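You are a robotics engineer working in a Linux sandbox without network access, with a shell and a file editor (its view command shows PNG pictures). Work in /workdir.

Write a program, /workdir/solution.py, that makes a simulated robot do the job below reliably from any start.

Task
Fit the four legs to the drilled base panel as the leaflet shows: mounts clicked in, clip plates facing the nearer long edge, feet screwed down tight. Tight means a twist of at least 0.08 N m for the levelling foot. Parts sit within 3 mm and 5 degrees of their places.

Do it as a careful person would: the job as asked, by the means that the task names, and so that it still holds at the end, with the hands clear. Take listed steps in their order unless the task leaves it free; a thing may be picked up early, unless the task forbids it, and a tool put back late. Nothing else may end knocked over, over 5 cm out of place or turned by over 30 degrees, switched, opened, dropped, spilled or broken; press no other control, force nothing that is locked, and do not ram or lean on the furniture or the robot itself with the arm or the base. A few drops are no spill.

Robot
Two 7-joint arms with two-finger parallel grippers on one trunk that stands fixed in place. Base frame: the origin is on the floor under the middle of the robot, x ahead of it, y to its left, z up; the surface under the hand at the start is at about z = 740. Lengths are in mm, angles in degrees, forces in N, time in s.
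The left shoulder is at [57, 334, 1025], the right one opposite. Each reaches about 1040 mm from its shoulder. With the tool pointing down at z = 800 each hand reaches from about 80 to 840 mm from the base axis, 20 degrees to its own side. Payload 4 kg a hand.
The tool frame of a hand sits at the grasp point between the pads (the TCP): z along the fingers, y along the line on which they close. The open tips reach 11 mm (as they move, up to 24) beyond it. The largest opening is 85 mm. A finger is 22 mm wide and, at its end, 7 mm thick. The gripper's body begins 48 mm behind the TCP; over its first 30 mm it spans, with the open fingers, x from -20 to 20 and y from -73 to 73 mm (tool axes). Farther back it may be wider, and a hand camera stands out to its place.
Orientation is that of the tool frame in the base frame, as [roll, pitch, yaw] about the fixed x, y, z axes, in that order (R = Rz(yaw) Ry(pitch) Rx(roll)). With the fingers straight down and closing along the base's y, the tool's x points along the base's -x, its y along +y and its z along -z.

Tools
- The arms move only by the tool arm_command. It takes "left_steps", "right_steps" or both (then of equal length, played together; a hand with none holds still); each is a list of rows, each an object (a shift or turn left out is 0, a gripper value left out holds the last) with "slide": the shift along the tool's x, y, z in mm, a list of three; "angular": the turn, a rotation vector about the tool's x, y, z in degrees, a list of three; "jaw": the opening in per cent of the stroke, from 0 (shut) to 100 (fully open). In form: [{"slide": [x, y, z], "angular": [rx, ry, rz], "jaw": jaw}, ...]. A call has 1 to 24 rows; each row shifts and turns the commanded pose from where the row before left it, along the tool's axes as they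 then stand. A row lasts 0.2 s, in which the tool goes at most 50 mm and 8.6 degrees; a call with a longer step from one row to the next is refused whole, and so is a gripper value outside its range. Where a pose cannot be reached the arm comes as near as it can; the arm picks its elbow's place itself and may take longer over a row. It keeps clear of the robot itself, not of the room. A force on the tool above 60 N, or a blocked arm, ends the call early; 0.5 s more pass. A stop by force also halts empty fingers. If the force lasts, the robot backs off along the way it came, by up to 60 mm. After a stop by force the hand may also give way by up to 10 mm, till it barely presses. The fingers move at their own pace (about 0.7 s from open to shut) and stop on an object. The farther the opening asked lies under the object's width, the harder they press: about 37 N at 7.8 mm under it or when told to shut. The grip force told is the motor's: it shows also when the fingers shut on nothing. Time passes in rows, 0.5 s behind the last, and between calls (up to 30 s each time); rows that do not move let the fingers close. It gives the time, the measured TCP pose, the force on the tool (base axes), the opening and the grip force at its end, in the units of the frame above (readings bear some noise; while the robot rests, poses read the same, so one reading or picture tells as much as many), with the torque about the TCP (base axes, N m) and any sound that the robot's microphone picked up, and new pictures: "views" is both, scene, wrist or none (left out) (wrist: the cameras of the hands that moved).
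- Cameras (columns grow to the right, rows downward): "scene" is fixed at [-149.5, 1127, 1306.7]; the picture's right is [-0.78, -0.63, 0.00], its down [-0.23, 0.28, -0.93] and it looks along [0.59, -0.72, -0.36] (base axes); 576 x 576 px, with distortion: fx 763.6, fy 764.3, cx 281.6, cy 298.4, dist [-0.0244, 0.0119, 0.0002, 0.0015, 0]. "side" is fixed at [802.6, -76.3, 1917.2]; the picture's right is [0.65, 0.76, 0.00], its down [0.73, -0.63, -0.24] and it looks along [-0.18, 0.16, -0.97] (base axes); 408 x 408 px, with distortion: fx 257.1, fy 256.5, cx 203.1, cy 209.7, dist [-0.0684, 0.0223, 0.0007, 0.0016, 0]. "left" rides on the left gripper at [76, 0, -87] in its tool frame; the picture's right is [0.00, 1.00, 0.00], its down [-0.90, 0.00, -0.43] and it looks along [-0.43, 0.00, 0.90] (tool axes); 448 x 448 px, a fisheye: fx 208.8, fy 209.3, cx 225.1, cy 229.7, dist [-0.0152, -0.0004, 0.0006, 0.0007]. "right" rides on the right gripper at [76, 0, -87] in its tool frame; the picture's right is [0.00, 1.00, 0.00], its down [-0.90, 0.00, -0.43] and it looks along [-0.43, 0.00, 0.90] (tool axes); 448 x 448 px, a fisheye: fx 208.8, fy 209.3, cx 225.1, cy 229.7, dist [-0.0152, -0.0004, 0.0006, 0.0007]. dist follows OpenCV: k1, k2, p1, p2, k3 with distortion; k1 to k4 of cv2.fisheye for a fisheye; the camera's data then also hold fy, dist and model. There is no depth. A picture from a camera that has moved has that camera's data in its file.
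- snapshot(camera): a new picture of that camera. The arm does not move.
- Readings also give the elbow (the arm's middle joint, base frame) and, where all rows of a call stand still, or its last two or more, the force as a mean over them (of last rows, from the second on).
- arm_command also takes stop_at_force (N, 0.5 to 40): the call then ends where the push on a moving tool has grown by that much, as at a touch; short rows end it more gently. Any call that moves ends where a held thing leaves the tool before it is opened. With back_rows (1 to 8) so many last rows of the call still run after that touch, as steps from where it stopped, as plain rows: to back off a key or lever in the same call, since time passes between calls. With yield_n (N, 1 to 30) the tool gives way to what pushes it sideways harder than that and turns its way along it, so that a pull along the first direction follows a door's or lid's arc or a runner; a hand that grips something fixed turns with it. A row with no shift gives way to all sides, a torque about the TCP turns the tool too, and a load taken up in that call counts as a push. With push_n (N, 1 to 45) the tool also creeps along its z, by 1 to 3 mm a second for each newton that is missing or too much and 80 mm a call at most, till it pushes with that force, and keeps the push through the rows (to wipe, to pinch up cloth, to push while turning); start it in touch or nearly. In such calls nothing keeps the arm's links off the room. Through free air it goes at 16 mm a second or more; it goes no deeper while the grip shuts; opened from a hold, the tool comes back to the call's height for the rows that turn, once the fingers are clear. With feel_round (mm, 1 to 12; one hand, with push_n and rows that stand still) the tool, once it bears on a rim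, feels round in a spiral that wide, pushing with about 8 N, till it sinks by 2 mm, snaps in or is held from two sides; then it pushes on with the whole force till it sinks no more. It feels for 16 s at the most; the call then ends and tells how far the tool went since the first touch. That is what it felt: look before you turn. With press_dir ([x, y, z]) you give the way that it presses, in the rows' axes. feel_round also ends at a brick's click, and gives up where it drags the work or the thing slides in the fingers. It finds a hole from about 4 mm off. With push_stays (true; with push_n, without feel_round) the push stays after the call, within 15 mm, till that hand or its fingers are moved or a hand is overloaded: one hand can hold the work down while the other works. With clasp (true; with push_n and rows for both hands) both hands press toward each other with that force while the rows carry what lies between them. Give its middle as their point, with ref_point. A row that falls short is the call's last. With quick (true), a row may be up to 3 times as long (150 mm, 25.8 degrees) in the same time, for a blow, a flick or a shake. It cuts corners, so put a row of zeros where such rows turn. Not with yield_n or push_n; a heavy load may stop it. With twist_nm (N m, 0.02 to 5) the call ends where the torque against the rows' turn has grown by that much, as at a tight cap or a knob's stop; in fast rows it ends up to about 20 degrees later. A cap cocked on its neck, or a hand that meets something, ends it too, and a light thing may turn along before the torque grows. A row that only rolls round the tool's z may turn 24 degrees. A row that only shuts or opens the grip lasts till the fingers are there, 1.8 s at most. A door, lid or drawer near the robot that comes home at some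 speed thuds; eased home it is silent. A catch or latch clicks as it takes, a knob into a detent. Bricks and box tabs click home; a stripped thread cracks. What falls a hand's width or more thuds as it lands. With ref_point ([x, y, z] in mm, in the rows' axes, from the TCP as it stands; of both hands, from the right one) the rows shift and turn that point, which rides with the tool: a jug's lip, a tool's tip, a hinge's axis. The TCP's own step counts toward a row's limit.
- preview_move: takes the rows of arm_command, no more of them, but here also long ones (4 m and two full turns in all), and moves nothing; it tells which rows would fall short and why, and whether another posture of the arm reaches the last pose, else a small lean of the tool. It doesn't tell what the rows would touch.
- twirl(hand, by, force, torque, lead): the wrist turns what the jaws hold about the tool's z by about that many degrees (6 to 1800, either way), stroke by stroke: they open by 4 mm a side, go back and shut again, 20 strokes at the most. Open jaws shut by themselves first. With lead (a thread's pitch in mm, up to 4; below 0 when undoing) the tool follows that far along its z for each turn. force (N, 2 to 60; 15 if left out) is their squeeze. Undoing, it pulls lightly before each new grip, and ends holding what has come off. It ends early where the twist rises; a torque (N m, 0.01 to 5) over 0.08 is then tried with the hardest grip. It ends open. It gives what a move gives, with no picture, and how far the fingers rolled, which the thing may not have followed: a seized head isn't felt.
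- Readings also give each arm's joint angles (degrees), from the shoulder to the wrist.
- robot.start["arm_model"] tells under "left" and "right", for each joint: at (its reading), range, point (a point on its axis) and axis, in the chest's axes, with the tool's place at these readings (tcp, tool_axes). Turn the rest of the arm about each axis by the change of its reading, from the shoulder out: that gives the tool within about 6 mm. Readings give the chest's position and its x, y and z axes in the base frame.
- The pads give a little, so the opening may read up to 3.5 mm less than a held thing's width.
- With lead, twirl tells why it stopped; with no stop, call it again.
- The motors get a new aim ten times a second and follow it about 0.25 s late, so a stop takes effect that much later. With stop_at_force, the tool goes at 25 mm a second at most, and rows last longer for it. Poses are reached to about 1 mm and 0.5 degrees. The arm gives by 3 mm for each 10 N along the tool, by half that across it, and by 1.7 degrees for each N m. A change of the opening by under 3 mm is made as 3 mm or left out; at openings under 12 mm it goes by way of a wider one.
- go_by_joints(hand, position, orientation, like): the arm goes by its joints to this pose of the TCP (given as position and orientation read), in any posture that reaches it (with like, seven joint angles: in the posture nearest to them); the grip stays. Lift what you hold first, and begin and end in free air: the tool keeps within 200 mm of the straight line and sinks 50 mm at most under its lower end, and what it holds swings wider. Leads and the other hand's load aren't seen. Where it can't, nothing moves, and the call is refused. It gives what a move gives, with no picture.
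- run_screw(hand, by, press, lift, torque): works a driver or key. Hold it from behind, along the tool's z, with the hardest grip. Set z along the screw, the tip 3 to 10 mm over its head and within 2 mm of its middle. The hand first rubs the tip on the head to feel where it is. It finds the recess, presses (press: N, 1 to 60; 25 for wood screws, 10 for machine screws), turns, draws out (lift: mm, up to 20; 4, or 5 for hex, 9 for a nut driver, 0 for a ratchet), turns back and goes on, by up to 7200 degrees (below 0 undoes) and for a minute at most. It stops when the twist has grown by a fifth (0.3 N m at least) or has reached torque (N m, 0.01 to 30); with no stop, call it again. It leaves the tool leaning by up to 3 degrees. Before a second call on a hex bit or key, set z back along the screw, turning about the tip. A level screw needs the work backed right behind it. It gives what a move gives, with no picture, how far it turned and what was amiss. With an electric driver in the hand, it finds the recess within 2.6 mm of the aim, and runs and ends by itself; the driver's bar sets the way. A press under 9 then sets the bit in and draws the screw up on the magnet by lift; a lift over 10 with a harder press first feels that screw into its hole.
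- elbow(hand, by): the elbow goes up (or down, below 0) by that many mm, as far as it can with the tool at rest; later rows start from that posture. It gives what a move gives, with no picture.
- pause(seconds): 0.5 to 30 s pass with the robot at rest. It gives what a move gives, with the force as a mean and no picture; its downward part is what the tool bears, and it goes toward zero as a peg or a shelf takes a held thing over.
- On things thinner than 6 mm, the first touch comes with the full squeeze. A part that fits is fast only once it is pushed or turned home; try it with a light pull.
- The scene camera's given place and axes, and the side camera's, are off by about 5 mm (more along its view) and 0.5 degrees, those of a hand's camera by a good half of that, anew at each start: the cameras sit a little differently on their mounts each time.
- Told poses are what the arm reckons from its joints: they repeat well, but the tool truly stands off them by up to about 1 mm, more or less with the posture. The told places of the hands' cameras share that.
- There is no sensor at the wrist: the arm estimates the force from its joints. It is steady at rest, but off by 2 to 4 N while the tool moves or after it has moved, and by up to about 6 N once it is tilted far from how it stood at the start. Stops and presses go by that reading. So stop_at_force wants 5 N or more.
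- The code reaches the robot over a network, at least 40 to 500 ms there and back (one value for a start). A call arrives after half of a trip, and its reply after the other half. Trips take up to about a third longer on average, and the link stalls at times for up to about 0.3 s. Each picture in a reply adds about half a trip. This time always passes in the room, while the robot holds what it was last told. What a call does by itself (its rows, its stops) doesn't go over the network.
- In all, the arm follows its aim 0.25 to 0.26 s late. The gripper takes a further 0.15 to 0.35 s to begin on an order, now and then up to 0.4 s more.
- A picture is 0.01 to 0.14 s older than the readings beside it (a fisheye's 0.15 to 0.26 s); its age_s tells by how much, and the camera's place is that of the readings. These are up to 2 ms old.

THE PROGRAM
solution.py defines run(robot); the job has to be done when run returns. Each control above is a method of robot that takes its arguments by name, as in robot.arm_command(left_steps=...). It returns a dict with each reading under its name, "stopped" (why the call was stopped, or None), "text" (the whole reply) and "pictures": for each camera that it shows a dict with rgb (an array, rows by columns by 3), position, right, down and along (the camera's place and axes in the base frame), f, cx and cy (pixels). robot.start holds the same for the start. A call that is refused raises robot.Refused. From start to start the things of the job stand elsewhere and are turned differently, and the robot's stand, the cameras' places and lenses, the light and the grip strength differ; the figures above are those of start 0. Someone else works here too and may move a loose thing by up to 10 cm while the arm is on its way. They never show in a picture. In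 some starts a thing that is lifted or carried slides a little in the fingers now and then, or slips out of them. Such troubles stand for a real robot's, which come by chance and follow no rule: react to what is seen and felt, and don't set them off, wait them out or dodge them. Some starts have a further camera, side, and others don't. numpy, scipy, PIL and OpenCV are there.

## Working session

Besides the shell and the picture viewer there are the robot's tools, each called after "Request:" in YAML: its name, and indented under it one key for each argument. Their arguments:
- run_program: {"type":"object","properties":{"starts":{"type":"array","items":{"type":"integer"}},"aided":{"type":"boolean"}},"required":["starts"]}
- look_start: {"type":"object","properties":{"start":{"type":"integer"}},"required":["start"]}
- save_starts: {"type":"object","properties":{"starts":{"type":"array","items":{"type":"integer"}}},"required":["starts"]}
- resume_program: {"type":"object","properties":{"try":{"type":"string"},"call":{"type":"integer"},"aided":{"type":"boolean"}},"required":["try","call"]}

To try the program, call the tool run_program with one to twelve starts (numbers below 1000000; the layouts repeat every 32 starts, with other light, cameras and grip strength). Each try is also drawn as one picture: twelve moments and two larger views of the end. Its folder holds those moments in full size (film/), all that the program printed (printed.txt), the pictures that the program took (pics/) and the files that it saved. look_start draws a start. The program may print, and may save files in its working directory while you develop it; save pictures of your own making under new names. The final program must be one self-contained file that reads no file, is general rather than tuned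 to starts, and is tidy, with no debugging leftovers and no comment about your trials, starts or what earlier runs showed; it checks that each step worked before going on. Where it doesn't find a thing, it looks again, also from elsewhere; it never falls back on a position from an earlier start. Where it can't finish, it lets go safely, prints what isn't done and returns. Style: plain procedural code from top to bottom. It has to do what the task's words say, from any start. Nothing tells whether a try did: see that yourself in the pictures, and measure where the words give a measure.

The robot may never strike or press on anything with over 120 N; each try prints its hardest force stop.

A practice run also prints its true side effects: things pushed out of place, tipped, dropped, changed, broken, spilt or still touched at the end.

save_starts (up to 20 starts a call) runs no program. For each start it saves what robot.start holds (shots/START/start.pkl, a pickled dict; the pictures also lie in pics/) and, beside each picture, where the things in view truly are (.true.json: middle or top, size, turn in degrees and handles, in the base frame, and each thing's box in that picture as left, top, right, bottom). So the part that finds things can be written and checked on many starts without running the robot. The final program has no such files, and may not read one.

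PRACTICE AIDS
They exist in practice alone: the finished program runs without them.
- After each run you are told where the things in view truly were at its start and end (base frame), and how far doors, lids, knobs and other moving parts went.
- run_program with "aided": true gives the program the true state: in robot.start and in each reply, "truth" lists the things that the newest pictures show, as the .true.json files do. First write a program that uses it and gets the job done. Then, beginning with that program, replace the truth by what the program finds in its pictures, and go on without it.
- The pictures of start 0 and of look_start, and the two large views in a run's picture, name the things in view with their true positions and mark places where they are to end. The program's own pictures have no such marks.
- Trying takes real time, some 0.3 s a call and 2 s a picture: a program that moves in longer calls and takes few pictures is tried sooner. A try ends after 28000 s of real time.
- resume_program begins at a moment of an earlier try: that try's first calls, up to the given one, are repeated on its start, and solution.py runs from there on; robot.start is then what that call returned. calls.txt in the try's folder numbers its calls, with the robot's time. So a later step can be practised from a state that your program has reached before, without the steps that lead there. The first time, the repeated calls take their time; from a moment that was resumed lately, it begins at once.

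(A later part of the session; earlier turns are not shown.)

```bash
cd /workdir; cat mot.py
```

```text
# ---------------------------------------------------------------- moving an arm

SIDE = {"left": 1, "right": -1}
DOWN = np.diag([-1.0, 1.0, -1.0])
UPPER_ARM, FOREARM, WRIST, SPAN = 421.0, 315.0, 309.5, 730.0
HAND_BACK = [prism(disc(48, corners=12), -370, -76), prism(oblong(30, 105, -28, 28), -130, -66)]

state = {"hand": "right", "surveys": 0, "changes": [], "avoided": [], "tried": []}
optics = {}
bench = {}
things = []
held = {}


class Trouble(Exception):
    """A step did not work out; it can be tried again."""


def note(reply):
    state.update(reply)
    if "snap" in reply.get("text", ""):
        state["clicked"] = True
    return reply


def other(hand):
    return "left" if hand == "right" else "right"


def tool_pose(hand):
    return frame(state[hand + "_position"], Rotation.from_euler("xyz", state[hand + "_orientation"], degrees=True).as_matrix())


def gap_of(hand):
    return round(state[hand + "_finger_gap"])


def pointing(position, yaw, tilt=(0, 0, 0)):
    """A tool pose: fingers down and camera toward the robot, then turned by yaw, then tilted."""
    return frame(position, turn(tilt) @ turn((0, 0, yaw)) @ DOWN)


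def raised(T, height):
    return frame((0, 0, height)) @ T


def shoulder(hand):
    return np.asarray(state["chest position"]) + np.array([60, 330 * SIDE[hand], 0]) @ np.asarray(state["chest axes"])


def bearing(hand, position):
    x, y, _ = position - shoulder(hand)
    return np.degrees(np.arctan2(y, x))


def waypoint(hand, T, roll=172):
    """A tool pose as position, yaw and tilt, with the yaw counted so that the wrist's roll is nearest to this one."""
    axis = np.cross((0, 0, -1), T[:3, 2])
    tilt = unit(axis) * np.degrees(np.arctan2(np.linalg.norm(axis), -T[2, 2]))
    near = bearing(hand, apply(T, (0, 0, -WRIST))) + SIDE[hand] * roll
    return np.r_[T[:3, 3], near + wrap(heading(turn(-tilt) @ T[:3, :3] @ DOWN) - near), tilt]


def here(hand):
    return waypoint(hand, tool_pose(hand), 172 - state[hand + "_joint angles"][6])


def within_reach(hand, T):
    """The pose, leaning outward about the TCP by as much as the arm's length asks."""
    wrist, root = -T[:3, 2], shoulder(hand) - T[:3, 3]
    far = np.linalg.norm(root)
    widest = np.arccos(np.clip((WRIST ** 2 + far ** 2 - SPAN ** 2) / (2 * WRIST * far), -1, 1))
    excess = max(np.degrees(np.arccos(wrist @ root / far) - widest), 0)
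    return frame(T[:3, 3], turn(excess * unit(np.cross(wrist, root))) @ T[:3, :3])


def strain(hand, T, beyond=0):
    """How awkward a tool pose is for the arm; infinite if it is out of reach by more than beyond."""
    wrist = apply(T, (0, 0, -WRIST))
    span = np.linalg.norm(wrist - shoulder(hand))
    if not 290 < span < SPAN + beyond or T[2, 2] > -0.48:
        return np.inf
    point = waypoint(hand, T)
    roll, tilt = abs(SIDE[hand] * (point[3] - bearing(hand, wrist)) - 172), np.linalg.norm(point[4:])
    elbow = np.arccos(min((FOREARM ** 2 + span ** 2 - UPPER_ARM ** 2) / (2 * FOREARM * span), 1))
    bend = np.degrees(np.arccos(unit(wrist - shoulder(hand)) @ T[:3, 2]) - 0.7 * elbow)
    if roll > 168 - tilt / 3 or bend > 110:
        return np.inf
    return (max(span - 660, 0) / 35) ** 2 + 2 * (roll / 168) ** 4 + tilt / 20 + (tilt / 40) ** 4


def between(corners, step):
    """Waypoints along the corners, a row apart."""
    points = [corners[0]]
    for a, b in zip(corners, corners[1:]):
        length = max(np.linalg.norm(b[:3] - a[:3]) / step, (abs(b[3] - a[3]) + np.linalg.norm(b[4:] - a[4:])) / 8)
        points += list(np.linspace(a, b, int(length + 0.99) + 1)[1:])
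    return np.array(points)


def pose_at(hand, point):
    return within_reach(hand, pointing(point[:3], point[3], point[4:]))


def rows_along(T, poses):
    rows = []
    for goal in poses:
        while T is not goal:
            change = np.linalg.inv(T) @ goal
            slide, angular = change[:3, 3], Rotation.from_matrix(change[:3, :3]).as_rotvec(degrees=True)
            parts = np.ceil(max(np.linalg.norm(slide) / 49, np.linalg.norm(angular) / 8.5, 1))
            rows.append({"slide": (slide / parts).tolist(), "angular": (angular / parts).tolist()})
            T = goal if parts == 1 else T @ frame(slide / parts, turn(angular / parts))
    return rows


def play(robot, hand, rows, **options):
    """Runs the rows; gives the reason if they were stopped. Raises Trouble if what was held is gone."""
    state["hand"] = hand
    for i in range(0, len(rows), 24):
        reply = note(robot.arm_command(**{hand + "_steps": rows[i:i + 24]}, **options))
        log('play', hand, reply, options)
        if held and ("left the tool" in (reply["stopped"] or "") or gap_of(hand) < max(held["width"] - 8, 2)):
            held.clear()
            raise Trouble("the part slipped out of the fingers")
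        if reply["stopped"]:
            return reply["stopped"]
    return None


def follow(robot, hand, points, **options):
    return play(robot, hand, rows_along(tool_pose(hand), [pose_at(hand, p) for p in points]) + [{}], **options)


def move(robot, hand, goal, step=25, **options):
    """Goes straight to a pose nearby."""
    start, end = here(hand), waypoint(hand, goal)
    end[3] = start[3] + wrap(end[3] - start[3])
    return follow(robot, hand, between([start, end], step)[1:], **options)


def set_jaws(robot, hand, gap):
    play(robot, hand, [{"jaw": min(gap / 0.85, 100)}])


def press(robot, hand, force, rows, **options):
    """Pushes straight down with this force while the rows run."""
    down = -tool_pose(hand)[2, :3]
    return play(robot, hand, rows, push_n=force, press_dir=down.tolist(), **options)

# ---------------------------------------------------------------- keeping clear

def obstacles(but=()):
    """Points on all that stands on the table, but for these things."""
    clouds = [apply(t["T"], wire(t["kind"])) for t in things if not any(t is b for b in but)]
    clouds += [apply(upright(*bench["panel"]), solid["wire"]) for solid in [BOARD] + CLEATS]
    return np.concatenate(clouds + [bench["fixtures"]])


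def clearance(solids, T, cloud):
    """How near the solids placed at T come to the points, up to 30 mm."""
    points = apply(np.linalg.inv(T), cloud)
    points = points[(np.abs(points[:, :2]).max(1) < 140) & (points[:, 2] < 130) & (points[:, 2] > -400)]
    return min((points @ s["normals"].T - s["offsets"]).max(1).min(initial=30) for s in solids)


def load_solid(kind, hold):
    """A box round the part held, in the tool frame."""
    points = apply(hold, wire(kind))
    low, high = points.min(0), points.max(0)
    return prism(oblong(low[0], high[0], low[1], high[1]), low[2], high[2])


def headroom(solids, T, cloud, margin):
    """How far the solids placed at T have to rise to clear the ground and the points by this margin."""
    corners = apply(T, gathered(solids, "corners"))
    rise = np.max(ground(bench["panel"], corners) + margin - corners[:, 2])
    near = np.all((cloud[:, :2] > corners[:, :2].min(0) - margin) & (cloud[:, :2] < corners[:, :2].max(0) + margin), axis=1)
    points = apply(np.linalg.inv(T), cloud[near])
    for s in solids:
        rate = -s["normals"] @ T[2, :3]
        rate = np.where(np.abs(rate) < 1e-9, 1e-9, rate)
        t = (s["offsets"] + margin - points @ s["normals"].T) / rate
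        enters, leaves = t[:, rate < 0].max(1), t[:, rate > 0].min(1)
        rise = leaves[enters < leaves].max(initial=rise)
    return rise


def skim(hand, corners, solids, cloud, floor, step):
    """Waypoints over the corners, no lower than floor and just high enough to clear what lies under them."""
    points = between([np.r_[c[:2], floor, c[3:]] for c in corners], step)
    for _ in range(2):
        points[:, 2] += [max(headroom(solids, pose_at(hand, p), cloud, 11), 0) for p in points]
    apart = np.abs(np.arange(len(points))[:, None] - np.arange(len(points)))
    points[:, 2] = np.max(points[:, 2] - step * np.maximum(apart - 1, 0), axis=1)
    return points


def exposure(points):
    """How much harm a part could take that fell on this way: from high up, or near the table's edges."""
    local = apply(np.linalg.inv(upright(*bench["panel"])), points[:, :3])
    inside = np.minimum(local[:, 0] + TABLE_FRONT, TABLE_SIDE - np.abs(local[:, 1]))
    return np.sum(local[:, 2] + 150 * np.exp(-inside / 70))


def travel(robot, hand, goal, load=None):
    """Takes the hand to a pose: up, across and down. What lies beside the leaflet is left and approached from the
    front. An empty hand passes over all the parts; a load is carried slowly and low, round what stands tall."""
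    start, end, cloud = here(hand), waypoint(hand, goal), obstacles()
    solids = hand_solids(gap_of(hand)) + HAND_BACK + ([load] if load else [])
    front = bench["panel"][0] + 100
    a, b = (np.r_[min(point[0], front), point[1:]] for point in (start, end))
    if np.linalg.norm(end[:2] - start[:2]) < 30:
        a, b = start, end
    if load:
        aside = np.r_[unit(np.array([b[1] - a[1], a[0] - b[0]])), np.zeros(5)]
        middles = [(a + b) / 2 + offset * aside for offset in (0, -40, 40, -80, 80, -120, 120)]
        step, floor = 24, min(start[2], end[2])
        points = min((skim(hand, [start, a, m, b, end], solids, cloud, floor, step)
                      for m in middles[:1] + [m for m in middles[1:] if m[0] < front]), key=exposure)
    else:
        step = 45
        points = skim(hand, [start, a, b, end], solids, cloud, max(start[2], end[2], TABLE + 145), step)
    log('travel', hand, points, load)
    stopped = follow(robot, hand, np.r_[between([start, points[0]], step)[1:], points, between([points[-1], end], step)])
    log('arrived', hand, goal)
    if stopped:
        raise Trouble("the %s arm was stopped on its way (%s)" % (hand, stopped))


def check_arrival(hand, goal):
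    miss = np.linalg.inv(tool_pose(hand)) @ within_reach(hand, goal)
    if np.linalg.norm(miss[:3, 3]) > 8 or Rotation.from_matrix(miss[:3, :3]).magnitude() > 0.1:
        raise Trouble("the %s arm did not get to its place" % hand)


def station(hand, x, y, height, roll, tilt=0):
    """A pose over the table, from the panel's middle toward the hand's own side, leaning outward by tilt."""
    position = np.r_[bench["panel"][:2] + (x, SIDE[hand] * y), TABLE + height]
    way = bearing(hand, position)
    return pointing(position, way + SIDE[hand] * roll, turn((0, 0, way)) @ (0, -tilt, 0))


def park(robot, hand):
    goal = station(hand, -190, 440, 250, 120)
    if np.linalg.norm(tool_pose(hand)[:3, 3] - goal[:3, 3]) > 20:
        travel(robot, hand, goal)


def unwind(robot, hand):
    """Brings an arm whose first joint is turned far round into the posture that has room to both sides."""
    park(robot, hand)
    try:
        note(robot.go_by_joints(hand=hand, position=state[hand + "_position"], orientation=state[hand + "_orientation"],
                                like=[0, 25, 0, 95, 0, 65, state[hand + "_joint angles"][6]]))
    except robot.Refused as refusal:
        print(refusal)
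    log('unwound', state[hand + "_joint angles"], state[hand + "_position"], state["stopped"])


def take_over(robot, hand):
    """Gets the other hand out of the way and makes this one ready."""
    park(robot, other(hand))
    if abs(state[hand + "_joint angles"][0]) > 120:
        unwind(robot, hand)
    if gap_of(hand) < 80:
        set_jaws(robot, hand, 85)

# ---------------------------------------------------------------- looking

def snap(robot, hand):
    picture = robot.snapshot(camera=hand)["pictures"][hand]
    lens = state.setdefault(hand + " lens", np.linalg.inv(tool_pose(hand)) @ told_pose(picture))
    return dict(picture, tool=tool_pose(hand), lens=lens, gap=gap_of(hand))


def develop(hand, shot):
    cam = camera(shot, optics[hand]["mounting"])
    return dict(cam, tones=tones(cam, optics[hand]["white"]))


def look(robot, hand):
    return develop(hand, snap(robot, hand))


def shots_from(robot, hand, stations):
    shots = []
    for place in stations:
        travel(robot, hand, station(hand, *place))
        shots.append(snap(robot, hand))
        log('shot', hand, 'station', shots[-1], place)
    return shots


def neighbours(position, but=()):
    """The things near a place, as solids whose outlines are not to be mixed up with those sought."""
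    return [(PARTS[t["kind"]]["solids"], t["T"]) for t in things
            if np.linalg.norm(t["T"][:2, 3] - position[:2]) < 220 and not any(t is b for b in but)]


NEAR_VIEWS = [(-40, 250, 245, 10), (-20, 460, 245, 10)]
HOLE_VIEWS = [(-70, 140, 120, 10), (-70, 140, 120, 100), (-70, 140, 120, 190), (0, 120, 120, 280), (90, 120, 130, 190, 25)]
PANEL_VIEWS = [(0, 60, 200, 60), (-40, 130, 200, 170)]
FAR_VIEWS = [(140, 280, 210, 180, 30), (130, 450, 210, 180, 30)]


def find_panel(robot):
    """The panel's rough pose, from what the hands see where they are or from further places."""
    bench.update(panel=np.array([600, 0, PANEL_TOP, 0]), fixtures=np.zeros((0, 3)))
    cams = [camera(snap(robot, hand)) for hand in SIDE]
    for hand, roll in (("left", 20), ("right", 20), ("left", 110), ("right", 110), (None, None)):
        score, panel = guess_panel(cams)
        if score > 12:
            return panel
        if hand:
            take_over(robot, hand)
            cams += [camera(shot) for shot in shots_from(robot, hand, [(-60, 170 - roll, 260, roll)])]
    raise Trouble("the drilled panel was not found")


def lacking(known):
    return [kind for kind in PARTS if sum(t["kind"] == kind for t in known) < 4]


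def recognise(cams, area):
    """Adds the parts that the pictures show in the area to the things; gives the places still unexplained."""
    found, doubts = find_parts(cams, bench, things, area, lacking(things))
    things.extend(filter(is_sure, found))
    if lacking(things):
        found, doubts = find_parts(cams, bench, things, area, lacking(things), True)
        for thing in sorted(found, key=lambda t: -t["quality"]):
            things.extend([thing] if thing["kind"] in lacking(things) else [])
    log('things', things)
    return doubts


def within(radius, places):
    return np.any([np.linalg.norm(bench["grid"][..., :2] - p[:2], axis=2) < radius for p in places], 0)


def look_closer(robot, doubts):
    """While a part is missing, looks at the unexplained places from nearby and from three sides."""
    for place in doubts[:3]:
        if lacking(things):
            x, y = place[:2] - bench["panel"][:2]
            hand = "left" if y > 0 else "right"
            take_over(robot, hand)
            views = [(np.clip(x, -130, 130) - 20, abs(y), 160, roll, 20 * (x > 130)) for roll in (50, 170, 290)]
            recognise([develop(hand, shot) for shot in shots_from(robot, hand, views)], within(70, [place]))


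def explore(robot):
    """Finds the panel, calibrates each hand's camera on its holes, and maps the table and the parts."""
    cams = []
    bench["panel"] = find_panel(robot)
    for hand in SIDE:
        take_over(robot, hand)
        shots = shots_from(robot, hand, NEAR_VIEWS + HOLE_VIEWS + FAR_VIEWS)
        mounting, panel, white, miss = calibrate(shots[len(NEAR_VIEWS):-len(FAR_VIEWS)], bench["panel"])
        log('calibrated', hand, mounting, panel, white, miss)
        if miss > 1:
            raise Trouble("the holes in the panel were not seen well enough")
        optics[hand] = {"mounting": mounting, "panel": panel, "white": white}
        cams += [develop(hand, shot) for shot in shots]
    bench.update(map_bench(cams, np.mean([optics[hand]["panel"] for hand in SIDE], 0)))
    things.clear()
    look_closer(robot, recognise(cams, bench["open"]))


def survey(robot, hand):
    """Looks over the hand's side of the table anew, each time from somewhat different places."""
    take_over(robot, hand)
    state["surveys"] += 1
    shift = 30 * np.array([np.cos(2.4 * state["surveys"]), np.sin(2.4 * state["surveys"])]) - (10, 0)
    places = [(x + shift[0], y + shift[1], *rest) for x, y, *rest in FAR_VIEWS[::-1] + PANEL_VIEWS + NEAR_VIEWS]
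    cams = [develop(hand, shot) for shot in shots_from(robot, hand, places)]
    middle = bench["panel"][1]
    things[:] = [t for t in things if t.get("leg") or SIDE[hand] * (middle_of(t["kind"], t["T"])[1] - middle) < -90]
    look_closer(robot, recognise(cams, SIDE[hand] * (bench["grid"][..., 1] - middle) > -110))


def has_changed(cam, around):
    """Whether the picture shows a part newly come near these places. A place that was looked into before is not told again."""
    changes = find_parts([cam], bench, things, within(130, around), lacking([t for t in things if t.get("leg")]))[0]
    changes = [t for t in changes if t["quality"] > SURE[t["kind"]] - 0.1]
    places = [t["T"][:3, 3] for t in changes if all(np.linalg.norm(t["T"][:3, 3] - p) > 30 for p in state["changes"])]
    log('changes', changes, places)
    state["changes"] += places
    return bool(places)
```

```bash
cd /workdir; cat vis.py
```

```text
from functools import lru_cache
from itertools import product

import cv2
import numpy as np
from scipy.linalg import block_diag
from scipy.optimize import least_squares
from scipy.spatial.transform import Rotation

# ---------------------------------------------------------------- geometry

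def turn(vector):
    """Rotation matrix of a rotation vector given in degrees."""
    return Rotation.from_rotvec(np.asarray(vector, float), degrees=True).as_matrix()


def frame(position=(0, 0, 0), rotation=np.eye(3)):
    T = np.eye(4)
    T[:3, :3], T[:3, 3] = rotation, position
    return T


def upright(x, y, z, yaw=0.0):
    return frame((x, y, z), turn((0, 0, yaw)))


def apply(T, points):
    return np.asarray(points, float) @ T[:3, :3].T + T[:3, 3]


def unit(v):
    return v / (np.linalg.norm(v, axis=-1, keepdims=True) + 1e-12)


def heading(T):
    return np.degrees(np.arctan2(T[1, 0] - T[0, 1], T[0, 0] + T[1, 1]))


def lean(T):
    return np.degrees(np.arccos(np.clip(T[2, 2], -1, 1)))


def wrap(angle, period=360.0):
    return (angle + period / 2) % period - period / 2


def disc(radius, x=0.0, y=0.0, corners=32):
    a = np.arange(corners) * 2 * np.pi / corners
    return np.c_[x + radius * np.cos(a), y + radius * np.sin(a)]


def oblong(x0, x1, y0, y1):
    return np.array([[x0, y0], [x1, y0], [x1, y1], [x0, y1]], float)


def prism(outline, z0, z1):
    """A convex solid: its corners, its faces (normals, offsets), and for each edge its ends and the two faces it joins."""
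    k = len(outline)
    i = np.arange(k)
    j = (i + 1) % k
    corners = np.r_[np.c_[outline, np.full(k, z0)], np.c_[outline, np.full(k, z1)]]
    side = unit(np.cross(corners[j] - corners[i], [0, 0, 1]))
    normals = np.r_[side, [[0, 0, -1], [0, 0, 1]]]
    edges = np.r_[np.c_[i, j, i, np.full(k, k)], np.c_[i + k, j + k, i, np.full(k, k + 1)], np.c_[j, j + k, i, j]]
    ends = corners[edges[:, :2]]
    wire = np.concatenate([np.linspace(a, b, int(np.linalg.norm(b - a) / 6) + 2) for a, b in ends])
    return {"corners": corners, "normals": normals, "offsets": np.r_[(side * corners[:k]).sum(1), -z0, z1],
            "ends": ends, "faces": normals[edges[:, 2:]], "wire": np.unique(wire.round(3), axis=0)}


def ring(inner, outer, start, end, z0, z1, pieces=16):
    a = np.radians(np.linspace(start, end, pieces + 1))
    d = np.c_[np.cos(a), np.sin(a)]
    return [prism(np.array([inner * d[i], outer * d[i], outer * d[i + 1], inner * d[i + 1]]), z0, z1)
            for i in range(pieces)]


# Each part upright on its own base: its solids, and the mark on its top (outline, height, +1 if darker inside).
PARTS = {
    "mount": {"solids": [prism(oblong(-34.4, 34.4, -25.3, 25.3), 9, 12.7), prism(disc(21.3), 12.7, 34)]
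              + [prism(disc(3.0, x, y, 8), 0, 9) for x in (-27, 27) for y in (-17, 17)],
              "mark": (oblong(-12, 12, -12, 12), 34, 1), "height": 34, "period": 180,
              "rests": [((0, 0, 0), 180), ((180, 0, 0), 180), ((58, 0, 0), 360), ((0, 63, 0), 360),
                        ((101, 0, 0), 360), ((0, 122, 0), 360)]},
    "tube": {"solids": [prism(oblong(-11.4, 11.4, -11.4, 11.4), 0, 20), prism(disc(16.7), 20, 85)],
             "mark": (disc(10.75), 84, 1), "height": 85, "period": 90,
             "rests": [((0, 0, 0), 90), ((90, 0, 0), 360)]},
    "foot": {"solids": [prism(disc(26.6), 16, 29.5), prism(disc(9, corners=16), 0, 16)],
             "mark": (disc(20.1), 30, -1), "height": 30, "period": 15,
             "rests": [((0, 0, 0), 15), ((180, 0, 0), 15), ((42, 0, 0), 360), ((90, 0, 0), 360)]},
    "clip": {"solids": ring(17.5, 21.3, -140, 140, 0, 16)
             + [prism(oblong(20, 28.3, -6.5, 6.5), 0, 16), prism(oblong(28.3, 30.9, -22.7, 22.7), 0, 16)],
             "mark": None, "height": 16, "period": 360,
             "rests": [((0, 0, 0), 360), ((0, 90, 0), 180), ((0, -90, 0), 180), ((90, 0, 0), 360)]},
}

# ---------------------------------------------------------------- cameras

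def told_pose(picture):
    u, _, v = np.linalg.svd(np.array([picture["right"], picture["down"], picture["along"]], float).T)
    return frame(picture["position"], u @ v)


def camera(shot, mounting=np.zeros(6)):
    """A hand camera's picture with its pose: the tool's, then the lens's on the tool, then how it truly sits there."""
    T = shot["tool"] @ shot["lens"] @ frame(mounting[:3], turn(mounting[3:]))
    return dict(shot, T=T, eye=T[:3, 3])


def project(cam, points):
    q = (np.asarray(points, float) - cam["eye"]) @ cam["T"][:3, :3]
    r = np.hypot(q[..., 0], q[..., 1]) + 1e-9
    t = np.arctan2(r, q[..., 2])
    k = cam["dist"]
    s = t * (1 + t ** 2 * (k[0] + t ** 2 * (k[1] + t ** 2 * (k[2] + t ** 2 * k[3])))) / r
    return np.stack([cam["cx"] + cam["f"] * q[..., 0] * s, cam["cy"] + cam["fy"] * q[..., 1] * s], -1)


def sample(cam, image, points):
    uv = project(cam, points).astype(np.float32)
    return cv2.remap(image, uv[..., 0], uv[..., 1], cv2.INTER_CUBIC)


def gathered(solids, key):
    return np.concatenate([s[key] for s in solids])


def blocked(solids, T, eye, points, upto=np.inf):
    """Which sight lines from the eye through these points (at 1) meet one of the solids placed at T."""
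    normals, firsts = gathered(solids, "normals") @ T[:3, :3].T, np.cumsum([0] + [len(s["offsets"]) for s in solids[:-1]])
    rate = normals @ (points - eye).T
    t = (gathered(solids, "offsets") - normals @ (eye - T[:3, 3]))[:, None] / np.where(np.abs(rate) < 1e-9, 1e-9, rate)
    spans = zip(np.split(np.where(rate < 0, t, 0), firsts[1:]), np.split(np.where(rate < 0, upto, t), firsts[1:]))
    return np.any([enters.max(0) < leaves.min(0) for enters, leaves in spans], 0)


def along_edges(a, b, inside, eye, spacing=1.5):
    """Points spread along the edges a-b, each with the direction across its edge and away from inside,
    and with how squarely the edge is seen."""
    lengths = np.linalg.norm(b - a, axis=1)
    counts = np.maximum(1, np.round(lengths / spacing)).astype(int)
    k = np.repeat(np.arange(len(a)), counts)
    share = (np.arange(len(k)) - (np.cumsum(counts) - counts)[k] + 0.5) / counts[k]
    points = a[k] + share[:, None] * (b - a)[k]
    across = np.cross((b - a)[k], unit(points - eye))
    side = np.sign(np.sum((points - np.broadcast_to(inside, a.shape)[k]) * across, 1))
    return points, unit(across) * side[:, None], np.linalg.norm(across, axis=1) / lengths[k]


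def outline_of(solids, T, eye):
    ends, faces = apply(T, gathered(solids, "ends")), gathered(solids, "faces") @ T[:3, :3].T
    front = np.sum(faces * (eye - ends), 2) > 0
    keep = front[:, 0] != front[:, 1]
    points, across, seen = along_edges(ends[keep, 0], ends[keep, 1], (ends.mean(1) - faces.sum(1))[keep], eye)
    keep = ~blocked(solids, T, eye, points + 0.2 * across) & ~blocked(solids, T, eye, points + 2.0 * across)
    return points[keep], across[keep], seen[keep]


def creases_of(solids, T, eye):
    """The edges in sight between a face that is lit from above and one in the shade."""
    ends, faces = apply(T, gathered(solids, "ends")), gathered(solids, "faces") @ T[:3, :3].T
    lit, shaded = (faces[np.arange(len(ends)), pick(faces[..., 2], 1)] for pick in (np.argmax, np.argmin))
    sight = unit(eye - ends.mean(1))
    keep = (lit[:, 2] - shaded[:, 2] > 0.6) & (np.sum(lit * sight, 1) > 0.3) & (np.sum(shaded * sight, 1) > 0.12)
    points, across, seen = along_edges(ends[keep, 0], ends[keep, 1], (ends.mean(1) + lit - shaded)[keep], eye)
    keep = ~blocked(solids, T, eye, points + 0.5 * across, 1)
    return points[keep], across[keep], seen[keep]


def contour(kind, T, eye):
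    """Points on a part's outline (sign 0) and on the edges within it (+1 if darker inside, -1 if lighter)."""
    part = PARTS[kind]
    groups = [(outline_of(part["solids"], T, eye), 0)]
    if not part["mark"]:
        groups.append((creases_of(part["solids"], T, eye), -1))
    elif unit(eye - apply(T, (0, 0, part["height"]))) @ T[:3, 2] > 0.3:
        outline, z, sign = part["mark"]
        c = apply(T, np.c_[outline, np.full(len(outline), z)])
        groups.append((along_edges(c, np.roll(c, -1, 0), c.mean(0), eye), sign))
    return [np.concatenate(v) for v in zip(*[(*edges, np.full(len(edges[0]), sign)) for edges, sign in groups])]


def tones(cam, white):
    """Brightness and warmth (red less blue) of a picture, scaled so that the panel's white is 200."""
    image = cv2.GaussianBlur(cam["rgb"].astype(np.float32) * (200 / np.asarray(white, np.float32)), (0, 0), 0.6)
    return np.dstack([image.mean(2), image[..., 0] - image[..., 2]])


def finger_tip(gap):
    """How far the finger tips reach beyond the TCP at this opening."""
    return np.sqrt(57.15 ** 2 - (gap / 2 - 5) ** 2) - 32.1


@lru_cache(maxsize=None)
def hand_solids(gap):
    """The gripper in its tool frame, about 3 mm enlarged."""
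    tip, g = finger_tip(gap), gap / 2
    solids = [prism(oblong(-22, 22, -45, 45), -90, -49), prism(disc(40, corners=12), -90, -76)]
    for a, b, x, z0, z1 in ((g - 3, g + 10, 14, tip - 22, tip + 3), (g - 3, g + 16, 15, tip - 40, tip - 22),
                            (g - 5, g + 34, 21, tip - 56, tip - 38), (g / 2 - 3, max(g + 34, 66), 21, -78, tip - 56)):
        solids += [prism(oblong(-x, x, a, b), z0, z1), prism(oblong(-x, x, -b, -a), z0, z1)]
    return solids


def find_edges(kind, T, cam, reach, others, outline):
    """How far the edges in the picture lie from those of the part at T."""
    points, across, seen, sign = contour(kind, T, cam["eye"])
    keep = np.linalg.norm(project(cam, points) - (cam["cx"], cam["cy"]), axis=1) < 208
    keep &= (sign != 0) | outline
    for solids, place in [(hand_solids(cam["gap"]), cam["tool"])] + others:
        keep &= ~blocked(solids, place, cam["eye"], points + across)
    points, across, seen, sign = points[keep], across[keep], seen[keep], sign[keep]
    if not len(points):
        return points, across, seen, seen, seen, seen
    scale = max(1.0, np.linalg.norm(T[:3, 3] - cam["eye"]) / 190)
    steps = np.arange(-reach - 0.75, reach + 0.76, 0.25)
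    profile = sample(cam, cam["tones"], points[:, None] + scale * steps[None, :, None] * across[:, None])
    rise, steps = profile[:, 4:] - profile[:, :-4], steps[2:-2]
    on_grey = profile[:, -1:, 1] < 0.15 * profile[:, -1:, 0]
    lighter = on_grey * np.abs(rise[..., 0]) if kind == "clip" else rise[..., 0]
    score = np.where(sign[:, None] == 0, 1.5 * rise[..., 1] + lighter, 1.5 * sign[:, None] * rise[..., 0])
    k, i = np.arange(len(points)), np.clip(score.argmax(1), 1, len(steps) - 2)
    a, b, c = score[k, i - 1], score[k, i], score[k, i + 1]
    found = (b >= a) & (b >= c) & (b > 6)
    offset = np.where(found, steps[i] + 0.125 * (a - c) / np.minimum(a - 2 * b + c, -1e-6), 0)
    return points, across, scale * offset, seen / scale ** 2, found * np.minimum(b / 16, 1), np.full(len(points), scale)


def fit_part(kind, T, cams, spread, others=(), outline=True, axes=np.eye(3)):
    """Moves the part at T onto its edges in the pictures; spread: how far it may be off (mm, degrees) along the axes.
    Gives the pose and the share of its edges that were found where they should be."""
    start, centre = T, (0, 0, PARTS[kind]["height"] / 2)
    basis = block_diag(axes, axes, 1) / np.r_[spread, 0.2]
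    stiffness = basis @ basis.T
    swell = 0.0
    for reach in (5, 4, 3, 2, 1.5, 1.5, 1.5):
        points, across, offset, seen, found, scale = (np.concatenate(v) for v in zip(
            *[find_edges(kind, T, cam, reach, list(others), outline) for cam in cams]))
        if found.sum() < 12:
            return start, 0.0
        middle = apply(T, centre)
        gone = np.r_[middle - apply(start, centre), Rotation.from_matrix(T[:3, :3] @ start[:3, :3].T).as_rotvec(degrees=True), 0]
        J = np.c_[across, np.radians(np.cross(points - middle, across)), np.ones(len(points))]
        x = np.r_[np.zeros(6), swell]
        for _ in range(6):
            miss = (offset - J @ x) / scale
            w = 2.0 * seen * found / (1 + (miss / (reach / 4)) ** 2)
            x = np.linalg.solve(J.T @ (J * w[:, None]) + stiffness, J.T @ (w * offset) - stiffness @ gone)
        swell = x[6]
        T = frame(middle + x[:3], turn(x[3:6])) @ frame(-middle) @ T
    return T, float(np.sum(seen * found * (np.abs(miss) < 0.8)) / seen.sum())


def find_plate(cam, seat):
    """By how many degrees a seated clip's plate is turned from its place, and how clearly its inner edge shows."""
    yaw, out, y = np.meshgrid(np.radians(np.arange(-40, 40.1, 0.5)), np.arange(26.3, 30.4, 0.25), np.r_[-20:-8, 9:21], indexing="ij")

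    def light(x):
        points = np.stack([x * np.cos(yaw) - y * np.sin(yaw), x * np.sin(yaw) + y * np.cos(yaw), np.full(y.shape, 16)], -1)
        return sample(cam, cam["tones"], apply(seat, points.reshape(-1, y.shape[2], 3)))[..., 0].reshape(y.shape)
    step = np.log((light(out + 1) + 10) / (light(out - 1) + 10))
    contrast = step.mean(2) - 0.5 * step.std(2)
    best = np.unravel_index(contrast.argmax(), contrast.shape)
    return np.degrees(yaw[best][0]), contrast[best]

# ---------------------------------------------------------------- the panel

TABLE, PANEL_TOP = 740.0, 756.0
TABLE_FRONT, TABLE_SIDE = 200, 600  # from the panel's middle to the table's edges
PEGS = np.array([[x, y, 0] for x in (-17, 17) for y in (-27, 27)], float)


def find_spots(cam, centre, half, z, step=0.5):
    """Round dark spots of a drill hole's size on white, on the level z: their places and the white around them."""
    x, y = np.meshgrid(np.arange(-half[0], half[0], step) + centre[0], np.arange(-half[1], half[1], step) + centre[1])
    rgb = sample(cam, cam["rgb"], np.dstack([x, y, np.full(x.shape, z)])).astype(np.float32)
    grey = rgb.mean(2)
    size = int(16 / step) | 1
    around = cv2.morphologyEx(cv2.GaussianBlur(grey, (0, 0), 0.8 / step), cv2.MORPH_CLOSE, np.ones((size, size), np.uint8))
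    dark = 1 - grey / np.maximum(around, 1)
    count, _, stats, _ = cv2.connectedComponentsWithStats((dark > 0.2).astype(np.uint8))
    spots, whites, m = [], [], int(2.5 / step)
    for left, top, w, h, area in stats[1:count]:
        if not (18 < area * step ** 2 < 110 and area > 0.6 * w * h and max(w, h) < 1.7 * min(w, h)) or min(left, top) < m:
            continue
        box = np.s_[top - m:top + h + m, left - m:left + w + m]
        rim = np.concatenate([rgb[box][0], rgb[box][-1], rgb[box][:, 0], rgb[box][:, -1]])
        white = np.median(rim, 0)
        if white.min() < 80 or white[2] < 0.68 * white[0] or rim.mean(1).min() < 0.75 * white.mean():
            continue
        weight = np.clip((dark[box] - 0.1) / 0.25, 0, 1)
        spots.append([np.sum(weight * x[box]) / weight.sum(), np.sum(weight * y[box]) / weight.sum(), z])
        whites.append(white)
    return np.array(spots).reshape(-1, 3), np.array(whites).reshape(-1, 3)


def leg_places(panel):
    """The four legs' frames on the panel (x, y, z, yaw)."""
    return [upright(*panel) @ frame((x, y, 0)) for x in (-88, 88) for y in (-155, 155)]


def panel_holes(panel):
    return np.concatenate([apply(place, PEGS) for place in leg_places(panel)])


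def calibrate(shots, panel):
    """How the camera sits on its mount and where the panel lies, from pictures of the holes."""
    seen, whites = [], []
    for shot in shots:
        cam = camera(shot)
        spots, white = find_spots(cam, panel[:2], (133, 210), panel[2])
        if len(spots):
            distance = np.linalg.norm(spots[:, None] - panel_holes(panel), axis=2)
            good = (distance.min(1) < 14) & (np.linalg.norm(spots - cam["eye"], axis=1) < 320)
            seen.append((shot, distance.argmin(1)[good], project(cam, spots[good])))
            whites.append(white[good])
    if sum(len(uv) for _, _, uv in seen) < 16:
        return np.zeros(6), panel, None, np.inf

    def misses(x):
        holes = panel_holes(x[6:])
        return np.concatenate([(project(camera(s, x[:6]), holes[i]) - uv).ravel() for s, i, uv in seen]
                              + [0.25 * np.r_[x[:6], x[8] - PANEL_TOP] / (3, 3, 4, 0.3, 0.3, 0.3, 0.7)])
    fit = least_squares(misses, np.r_[np.zeros(6), panel], loss="soft_l1", f_scale=0.4)
    return fit.x[:6], fit.x[6:], np.median(np.concatenate(whites), 0), np.sqrt(np.mean(fit.fun ** 2))


def guess_panel(cams):
    """The panel's pose from the pattern of its sixteen holes, and how many of them were seen."""
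    spots = np.concatenate([find_spots(cam, (620, 0), (260, 420), PANEL_TOP, 1.0)[0] for cam in cams])
    best = (0, None)
    for a in spots:
        for b in spots:
            d = b - a
            if d[1] > 30 and abs(np.linalg.norm(d) - 54) < 4:
                panel = np.array([0, 0, PANEL_TOP, np.degrees(np.arctan2(-d[0], d[1]))])
                holes = panel_holes(panel)
                for hole in holes[::2]:
                    miss = np.linalg.norm(holes[:, None] + a - hole - spots, axis=2).min(1)
                    score = np.sum(1 / (1 + (miss / 10) ** 4))
                    if score > best[0]:
                        best = (score, panel + np.r_[a - hole, 0])
    return best


# ---------------------------------------------------------------- finding the parts

BOARD = prism(oblong(-140, 140, -209, 209), -16, 0)
CLEATS = [prism(oblong(a * x - dx, a * x + dx, b * y - dy, b * y + dy), -16, -2)
          for x, y, dx, dy in ((149, 171, 9, 32), (102, 219, 32, 9)) for a in (-1, 1) for b in (-1, 1)]
GLIDE = prism(disc(20.1, corners=12), 29.5, 30)
ON_TABLE, FREE = (10, 10, 0.3, 0.1, 0.1, 20), (10, 10, 10, 20, 20, 20)
SURE = {"mount": 0.78, "tube": 0.75, "foot": 0.8, "clip": 0.6}


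@lru_cache(maxsize=None)
def wire(kind):
    return gathered(PARTS[kind]["solids"], "wire")


def middle_of(kind, T):
    return apply(T, (0, 0, PARTS[kind]["height"] / 2))


def ground(panel, points):
    """The height of what lies under these points: the panel or the table."""
    local = np.abs(apply(np.linalg.inv(upright(*panel)), points))
    return np.where((local[..., 0] < 140) & (local[..., 1] < 209), panel[2], panel[2] - 16)


def resting(kind, rotation, place):
    """The pose of a part, turned like this, that touches a level surface with its middle over place."""
    T = frame(rotation=rotation)
    return frame(np.asarray(place) - np.r_[middle_of(kind, T)[:2], apply(T, wire(kind))[:, 2].min()]) @ T


def silhouette(cam, solids, T):
    mask = np.zeros(cam["rgb"].shape[:2], np.uint8)
    pixels = np.int32(16 * project(cam, apply(T, gathered(solids, "wire"))))
    for points in np.split(pixels, np.cumsum([len(s["wire"]) for s in solids[:-1]], dtype=int)):
        cv2.fillConvexPoly(mask, cv2.convexHull(points), 1, shift=4)
    return mask > 0


def likeness(cam, bench, known):
    """For each pixel, +1 if it looks like a part, -1 if like the table or the panel, 0 if it tells nothing new."""
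    light, warmth = cam["tones"][..., 0], cam["tones"][..., 1]
    rows, columns = np.indices(light.shape)
    hidden = (np.hypot(columns - cam["cx"], rows - cam["cy"]) > 212) | silhouette(cam, hand_solids(cam["gap"]), cam["tool"])
    for thing in known:
        hidden |= covered(cam, thing["kind"], thing["T"])
    on_table = cv2.fillPoly(np.zeros(light.shape, np.uint8), [np.int32(project(cam, bench["outline"]))], 1) > 0
    on_panel = silhouette(cam, [BOARD], upright(*bench["panel"]))
    white, tint = 200, 0
    if on_panel.sum() > 2000:
        white = np.percentile(light[on_panel], 80)
        tint = np.median(warmth[on_panel & (light > 0.9 * white)])
    dim = np.interp(light / white, (0.4, 0.55, 0.7, 0.85), (1, -0.2, -0.2, -1))
    thin = (0.82 - light / (cv2.morphologyEx(light, cv2.MORPH_CLOSE, np.ones((13, 13))) + 1)) / 0.08
    cool = np.minimum((tint - 1 - cv2.GaussianBlur(warmth, (0, 0), 1)) / 3, (0.85 - light / white) / 0.05)
    dark = np.where(on_panel, np.max([dim, thin, cool], 0), np.maximum(190 - light, 0) / 25)
    wood = np.median(np.r_[warmth[on_table & ~hidden & (warmth > 0.3 * light + 3)], 60])
    image = np.clip(np.minimum(dark, (0.42 - warmth / wood) / 0.13), -1, 1)
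    return np.float32(np.where(hidden | (~on_table & (image > 0)), 0, image))


def covered(cam, kind, T):
    return cv2.dilate(np.uint8(silhouette(cam, PARTS[kind]["solids"], T)), np.ones((5, 5), np.uint8)) > 0


def best_cover(kind, T, views):
    """Slides the part at T to where it covers most that looks like a part: the score, its share and the pose."""
    steps = np.arange(-24, 25, 3.0)
    shifts = np.array([[x, y, 0] for x in steps for y in steps])
    score, size, middle = np.zeros(len(shifts)), 1, middle_of(kind, T)
    for cam, image in views:
        pixels = cv2.findNonZero(np.uint8(silhouette(cam, PARTS[kind]["solids"], T)))
        if pixels is None:
            continue
        stride = len(pixels) // 200 + 1
        pixels = pixels[::stride, 0]
        moved = np.round(project(cam, middle + shifts) - project(cam, middle)).astype(int)
        values = image.take((moved @ (1, image.shape[1]))[:, None] + pixels @ (1, image.shape[1]), mode="clip")
        if kind == "foot" and T[:3, 2] @ (cam["eye"] - middle) > 0:
            pale = silhouette(cam, [GLIDE], T)[pixels[:, 1], pixels[:, 0]]
            values[:, pale] = np.maximum(values[:, pale], 0)
        score, size = score + stride * values.sum(1), size + stride * np.count_nonzero(values, 1)
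    best = score.argmax()
    return score[best], score[best] / size[best], frame(shifts[best]) @ T


def ranked(kind, poses, views, weight=1.0):
    """The poses of a part, each slid to its best place, best first and without the poor ones."""
    options = []
    for T in poses:
        score, share, T = best_cover(kind, T, views)
        options.append({"kind": kind, "T": T, "score": score * weight, "share": share})
    best = max(o["score"] for o in options)
    return sorted((o for o in options if o["share"] > 0.3 and o["score"] > 0.6 * best), key=lambda o: -o["score"])


def fitted(option, views, others, spreads):
    T, quality = option["T"], 0.0
    for spread in spreads:
        T, quality = fit_part(option["kind"], T, [cam for cam, _ in views], spread, others)
    if option["kind"] == "clip" and lean(T) > 90:
        T = T @ frame((0, 0, PARTS["clip"]["height"]), turn((180, 0, 0)))
    return dict(option, T=T, quality=quality)


def is_sure(thing):
    return thing["quality"] > SURE[thing["kind"]]


def identify(seed, views, others, panel, kinds, askew):
    """The part of these kinds that best explains the pictures near a place, or None; askew: it may lean on something."""
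    options = []
    for kind in kinds:
        for rest, period in PARTS[kind]["rests"]:
            poses = [resting(kind, turn((0, 0, yaw)) @ turn(rest), seed) for yaw in np.arange(0, period, 15)]
            options += ranked(kind, poses, views, 0.9 if any(rest) else 1)[:1]
    options.sort(key=lambda o: -o["score"])
    fits = [fitted(o, views, others, [ON_TABLE]) for o in options[:4] if o["score"] > 0.6 * options[0]["score"]]
    if "clip" in kinds and not any(map(is_sure, fits)):
        poses = [resting("clip", turn((0, 0, yaw)), seed) for yaw in range(0, 360, 40)]
        fits += [fitted(o, views, others, [ON_TABLE]) for o in ranked("clip", poses, views)]
    if askew and not any(map(is_sure, fits)):
        tips = [turn((0, 0, way)) @ (angle, 0, 0) for angle in (14, 28) for way in range(0, 360, 60)] + [(0, 0, 0)]
        for o in options[:4]:
            place = middle_of(o["kind"], o["T"])[:2]
            poses = [resting(o["kind"], turn(tip) @ o["T"][:3, :3], (*place, panel[2] - low)) for tip in tips for low in (2, 16)]
            for leaning in ranked(o["kind"], poses, views)[:3]:
                fit = fitted(leaning, views, others, [FREE, FREE])
                fits.append(dict(fit, quality=fit["quality"] - 0.08))
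    return max((f for f in fits if f["quality"] > 0.48), key=lambda f: f["score"] * f["quality"] ** 2, default=None)


def find_parts(cams, bench, known, area, kinds, askew=False):
    """The parts that the pictures show over the area of the grid, other than the known ones,
    and the places where something unexplained lies."""
    images = [likeness(cam, bench, known) for cam in cams]
    grid = bench["grid"]
    level = grid + (0, 0, 12)
    weights = [np.maximum(unit(cam["eye"] - level)[..., 2], 0) / np.sum((cam["eye"] - level) ** 2, -1) for cam in cams]
    pixels = [np.clip(project(cam, level).round().astype(int), 0, len(cam["rgb"]) - 1) for cam in cams]
    found, doubts, area = [], [], area & bench["open"]
    while True:
        values = np.array([image[at[..., 1], at[..., 0]] for image, at in zip(images, pixels)])
        seen = np.array(weights) * (values != 0)
        heat = cv2.GaussianBlur(np.maximum((seen * values).sum(0) / (seen.sum(0) + 2e-6), 0), (0, 0), 2.5) * area
        i, j = np.unravel_index(heat.argmax(), heat.shape)
        if heat[i, j] < 0.22:
            return found, doubts
        nearby = seen[:, max(i - 5, 0):i + 6, max(j - 5, 0):j + 6].mean((1, 2))
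        views = [(cams[k], images[k]) for k in np.argsort(-nearby)[:4] if nearby[k] > 0.1 * nearby.max()]
        others = [(PARTS[t["kind"]]["solids"], t["T"]) for t in known + found if np.linalg.norm(t["T"][:3, 3] - grid[i, j]) < 150]
        thing = identify(grid[i, j], views, others, bench["panel"], kinds, askew)
        log('seed', grid[i, j], heat[i, j], thing)
        area &= np.linalg.norm(grid - grid[i, j], axis=2) > 25
        if thing:
            found.append(thing)
            for cam, image in zip(cams, images):
                image[covered(cam, thing["kind"], thing["T"])] = 0
        elif all(np.linalg.norm(grid[i, j] - place) > 60 for place in doubts):
            doubts.append(grid[i, j])


def map_bench(cams, panel):
    """A grid over the table, where on it loose parts can lie, and points on what stands behind that."""
    x, y = np.meshgrid(np.arange(-TABLE_FRONT, 420, 4.0), np.arange(-TABLE_SIDE, TABLE_SIDE + 1, 4.0), indexing="ij")
    grid = apply(upright(*panel), np.dstack([x, y, np.full(x.shape, -16)]))
    tones_seen = np.array([sample(cam, cam["tones"], grid) for cam in cams])
    grid[..., 2] = ground(panel, grid)
    bare = (np.sum(tones_seen[..., 1] > 0.3 * (tones_seen[..., 0] + 10), 0) >= 2) | (x < 140)
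    taken = cv2.morphologyEx(cv2.morphologyEx(cv2.medianBlur(np.uint8(~bare), 9), cv2.MORPH_OPEN, np.ones((17, 17))), cv2.MORPH_CLOSE, np.ones((21, 21)))
    height = np.minimum(7.0 * np.cumsum(taken, axis=0, dtype=int), 280) * taken
    fixtures = [grid[(height > z) & (cv2.erode(height, np.ones((3, 3))) <= z)] + (0, 0, z) for z in range(0, 280, 14)]
    free = cv2.erode(1 - taken, np.ones((3, 3)), borderValue=0)
    outline = max(cv2.findContours(free, cv2.RETR_EXTERNAL, cv2.CHAIN_APPROX_NONE)[0], key=len)[:, 0]
    return {"panel": panel, "grid": grid, "open": cv2.erode(free, np.ones((5, 5))) > 0,
            "outline": grid[outline[:, 1], outline[:, 0]], "fixtures": np.concatenate(fixtures)}
```

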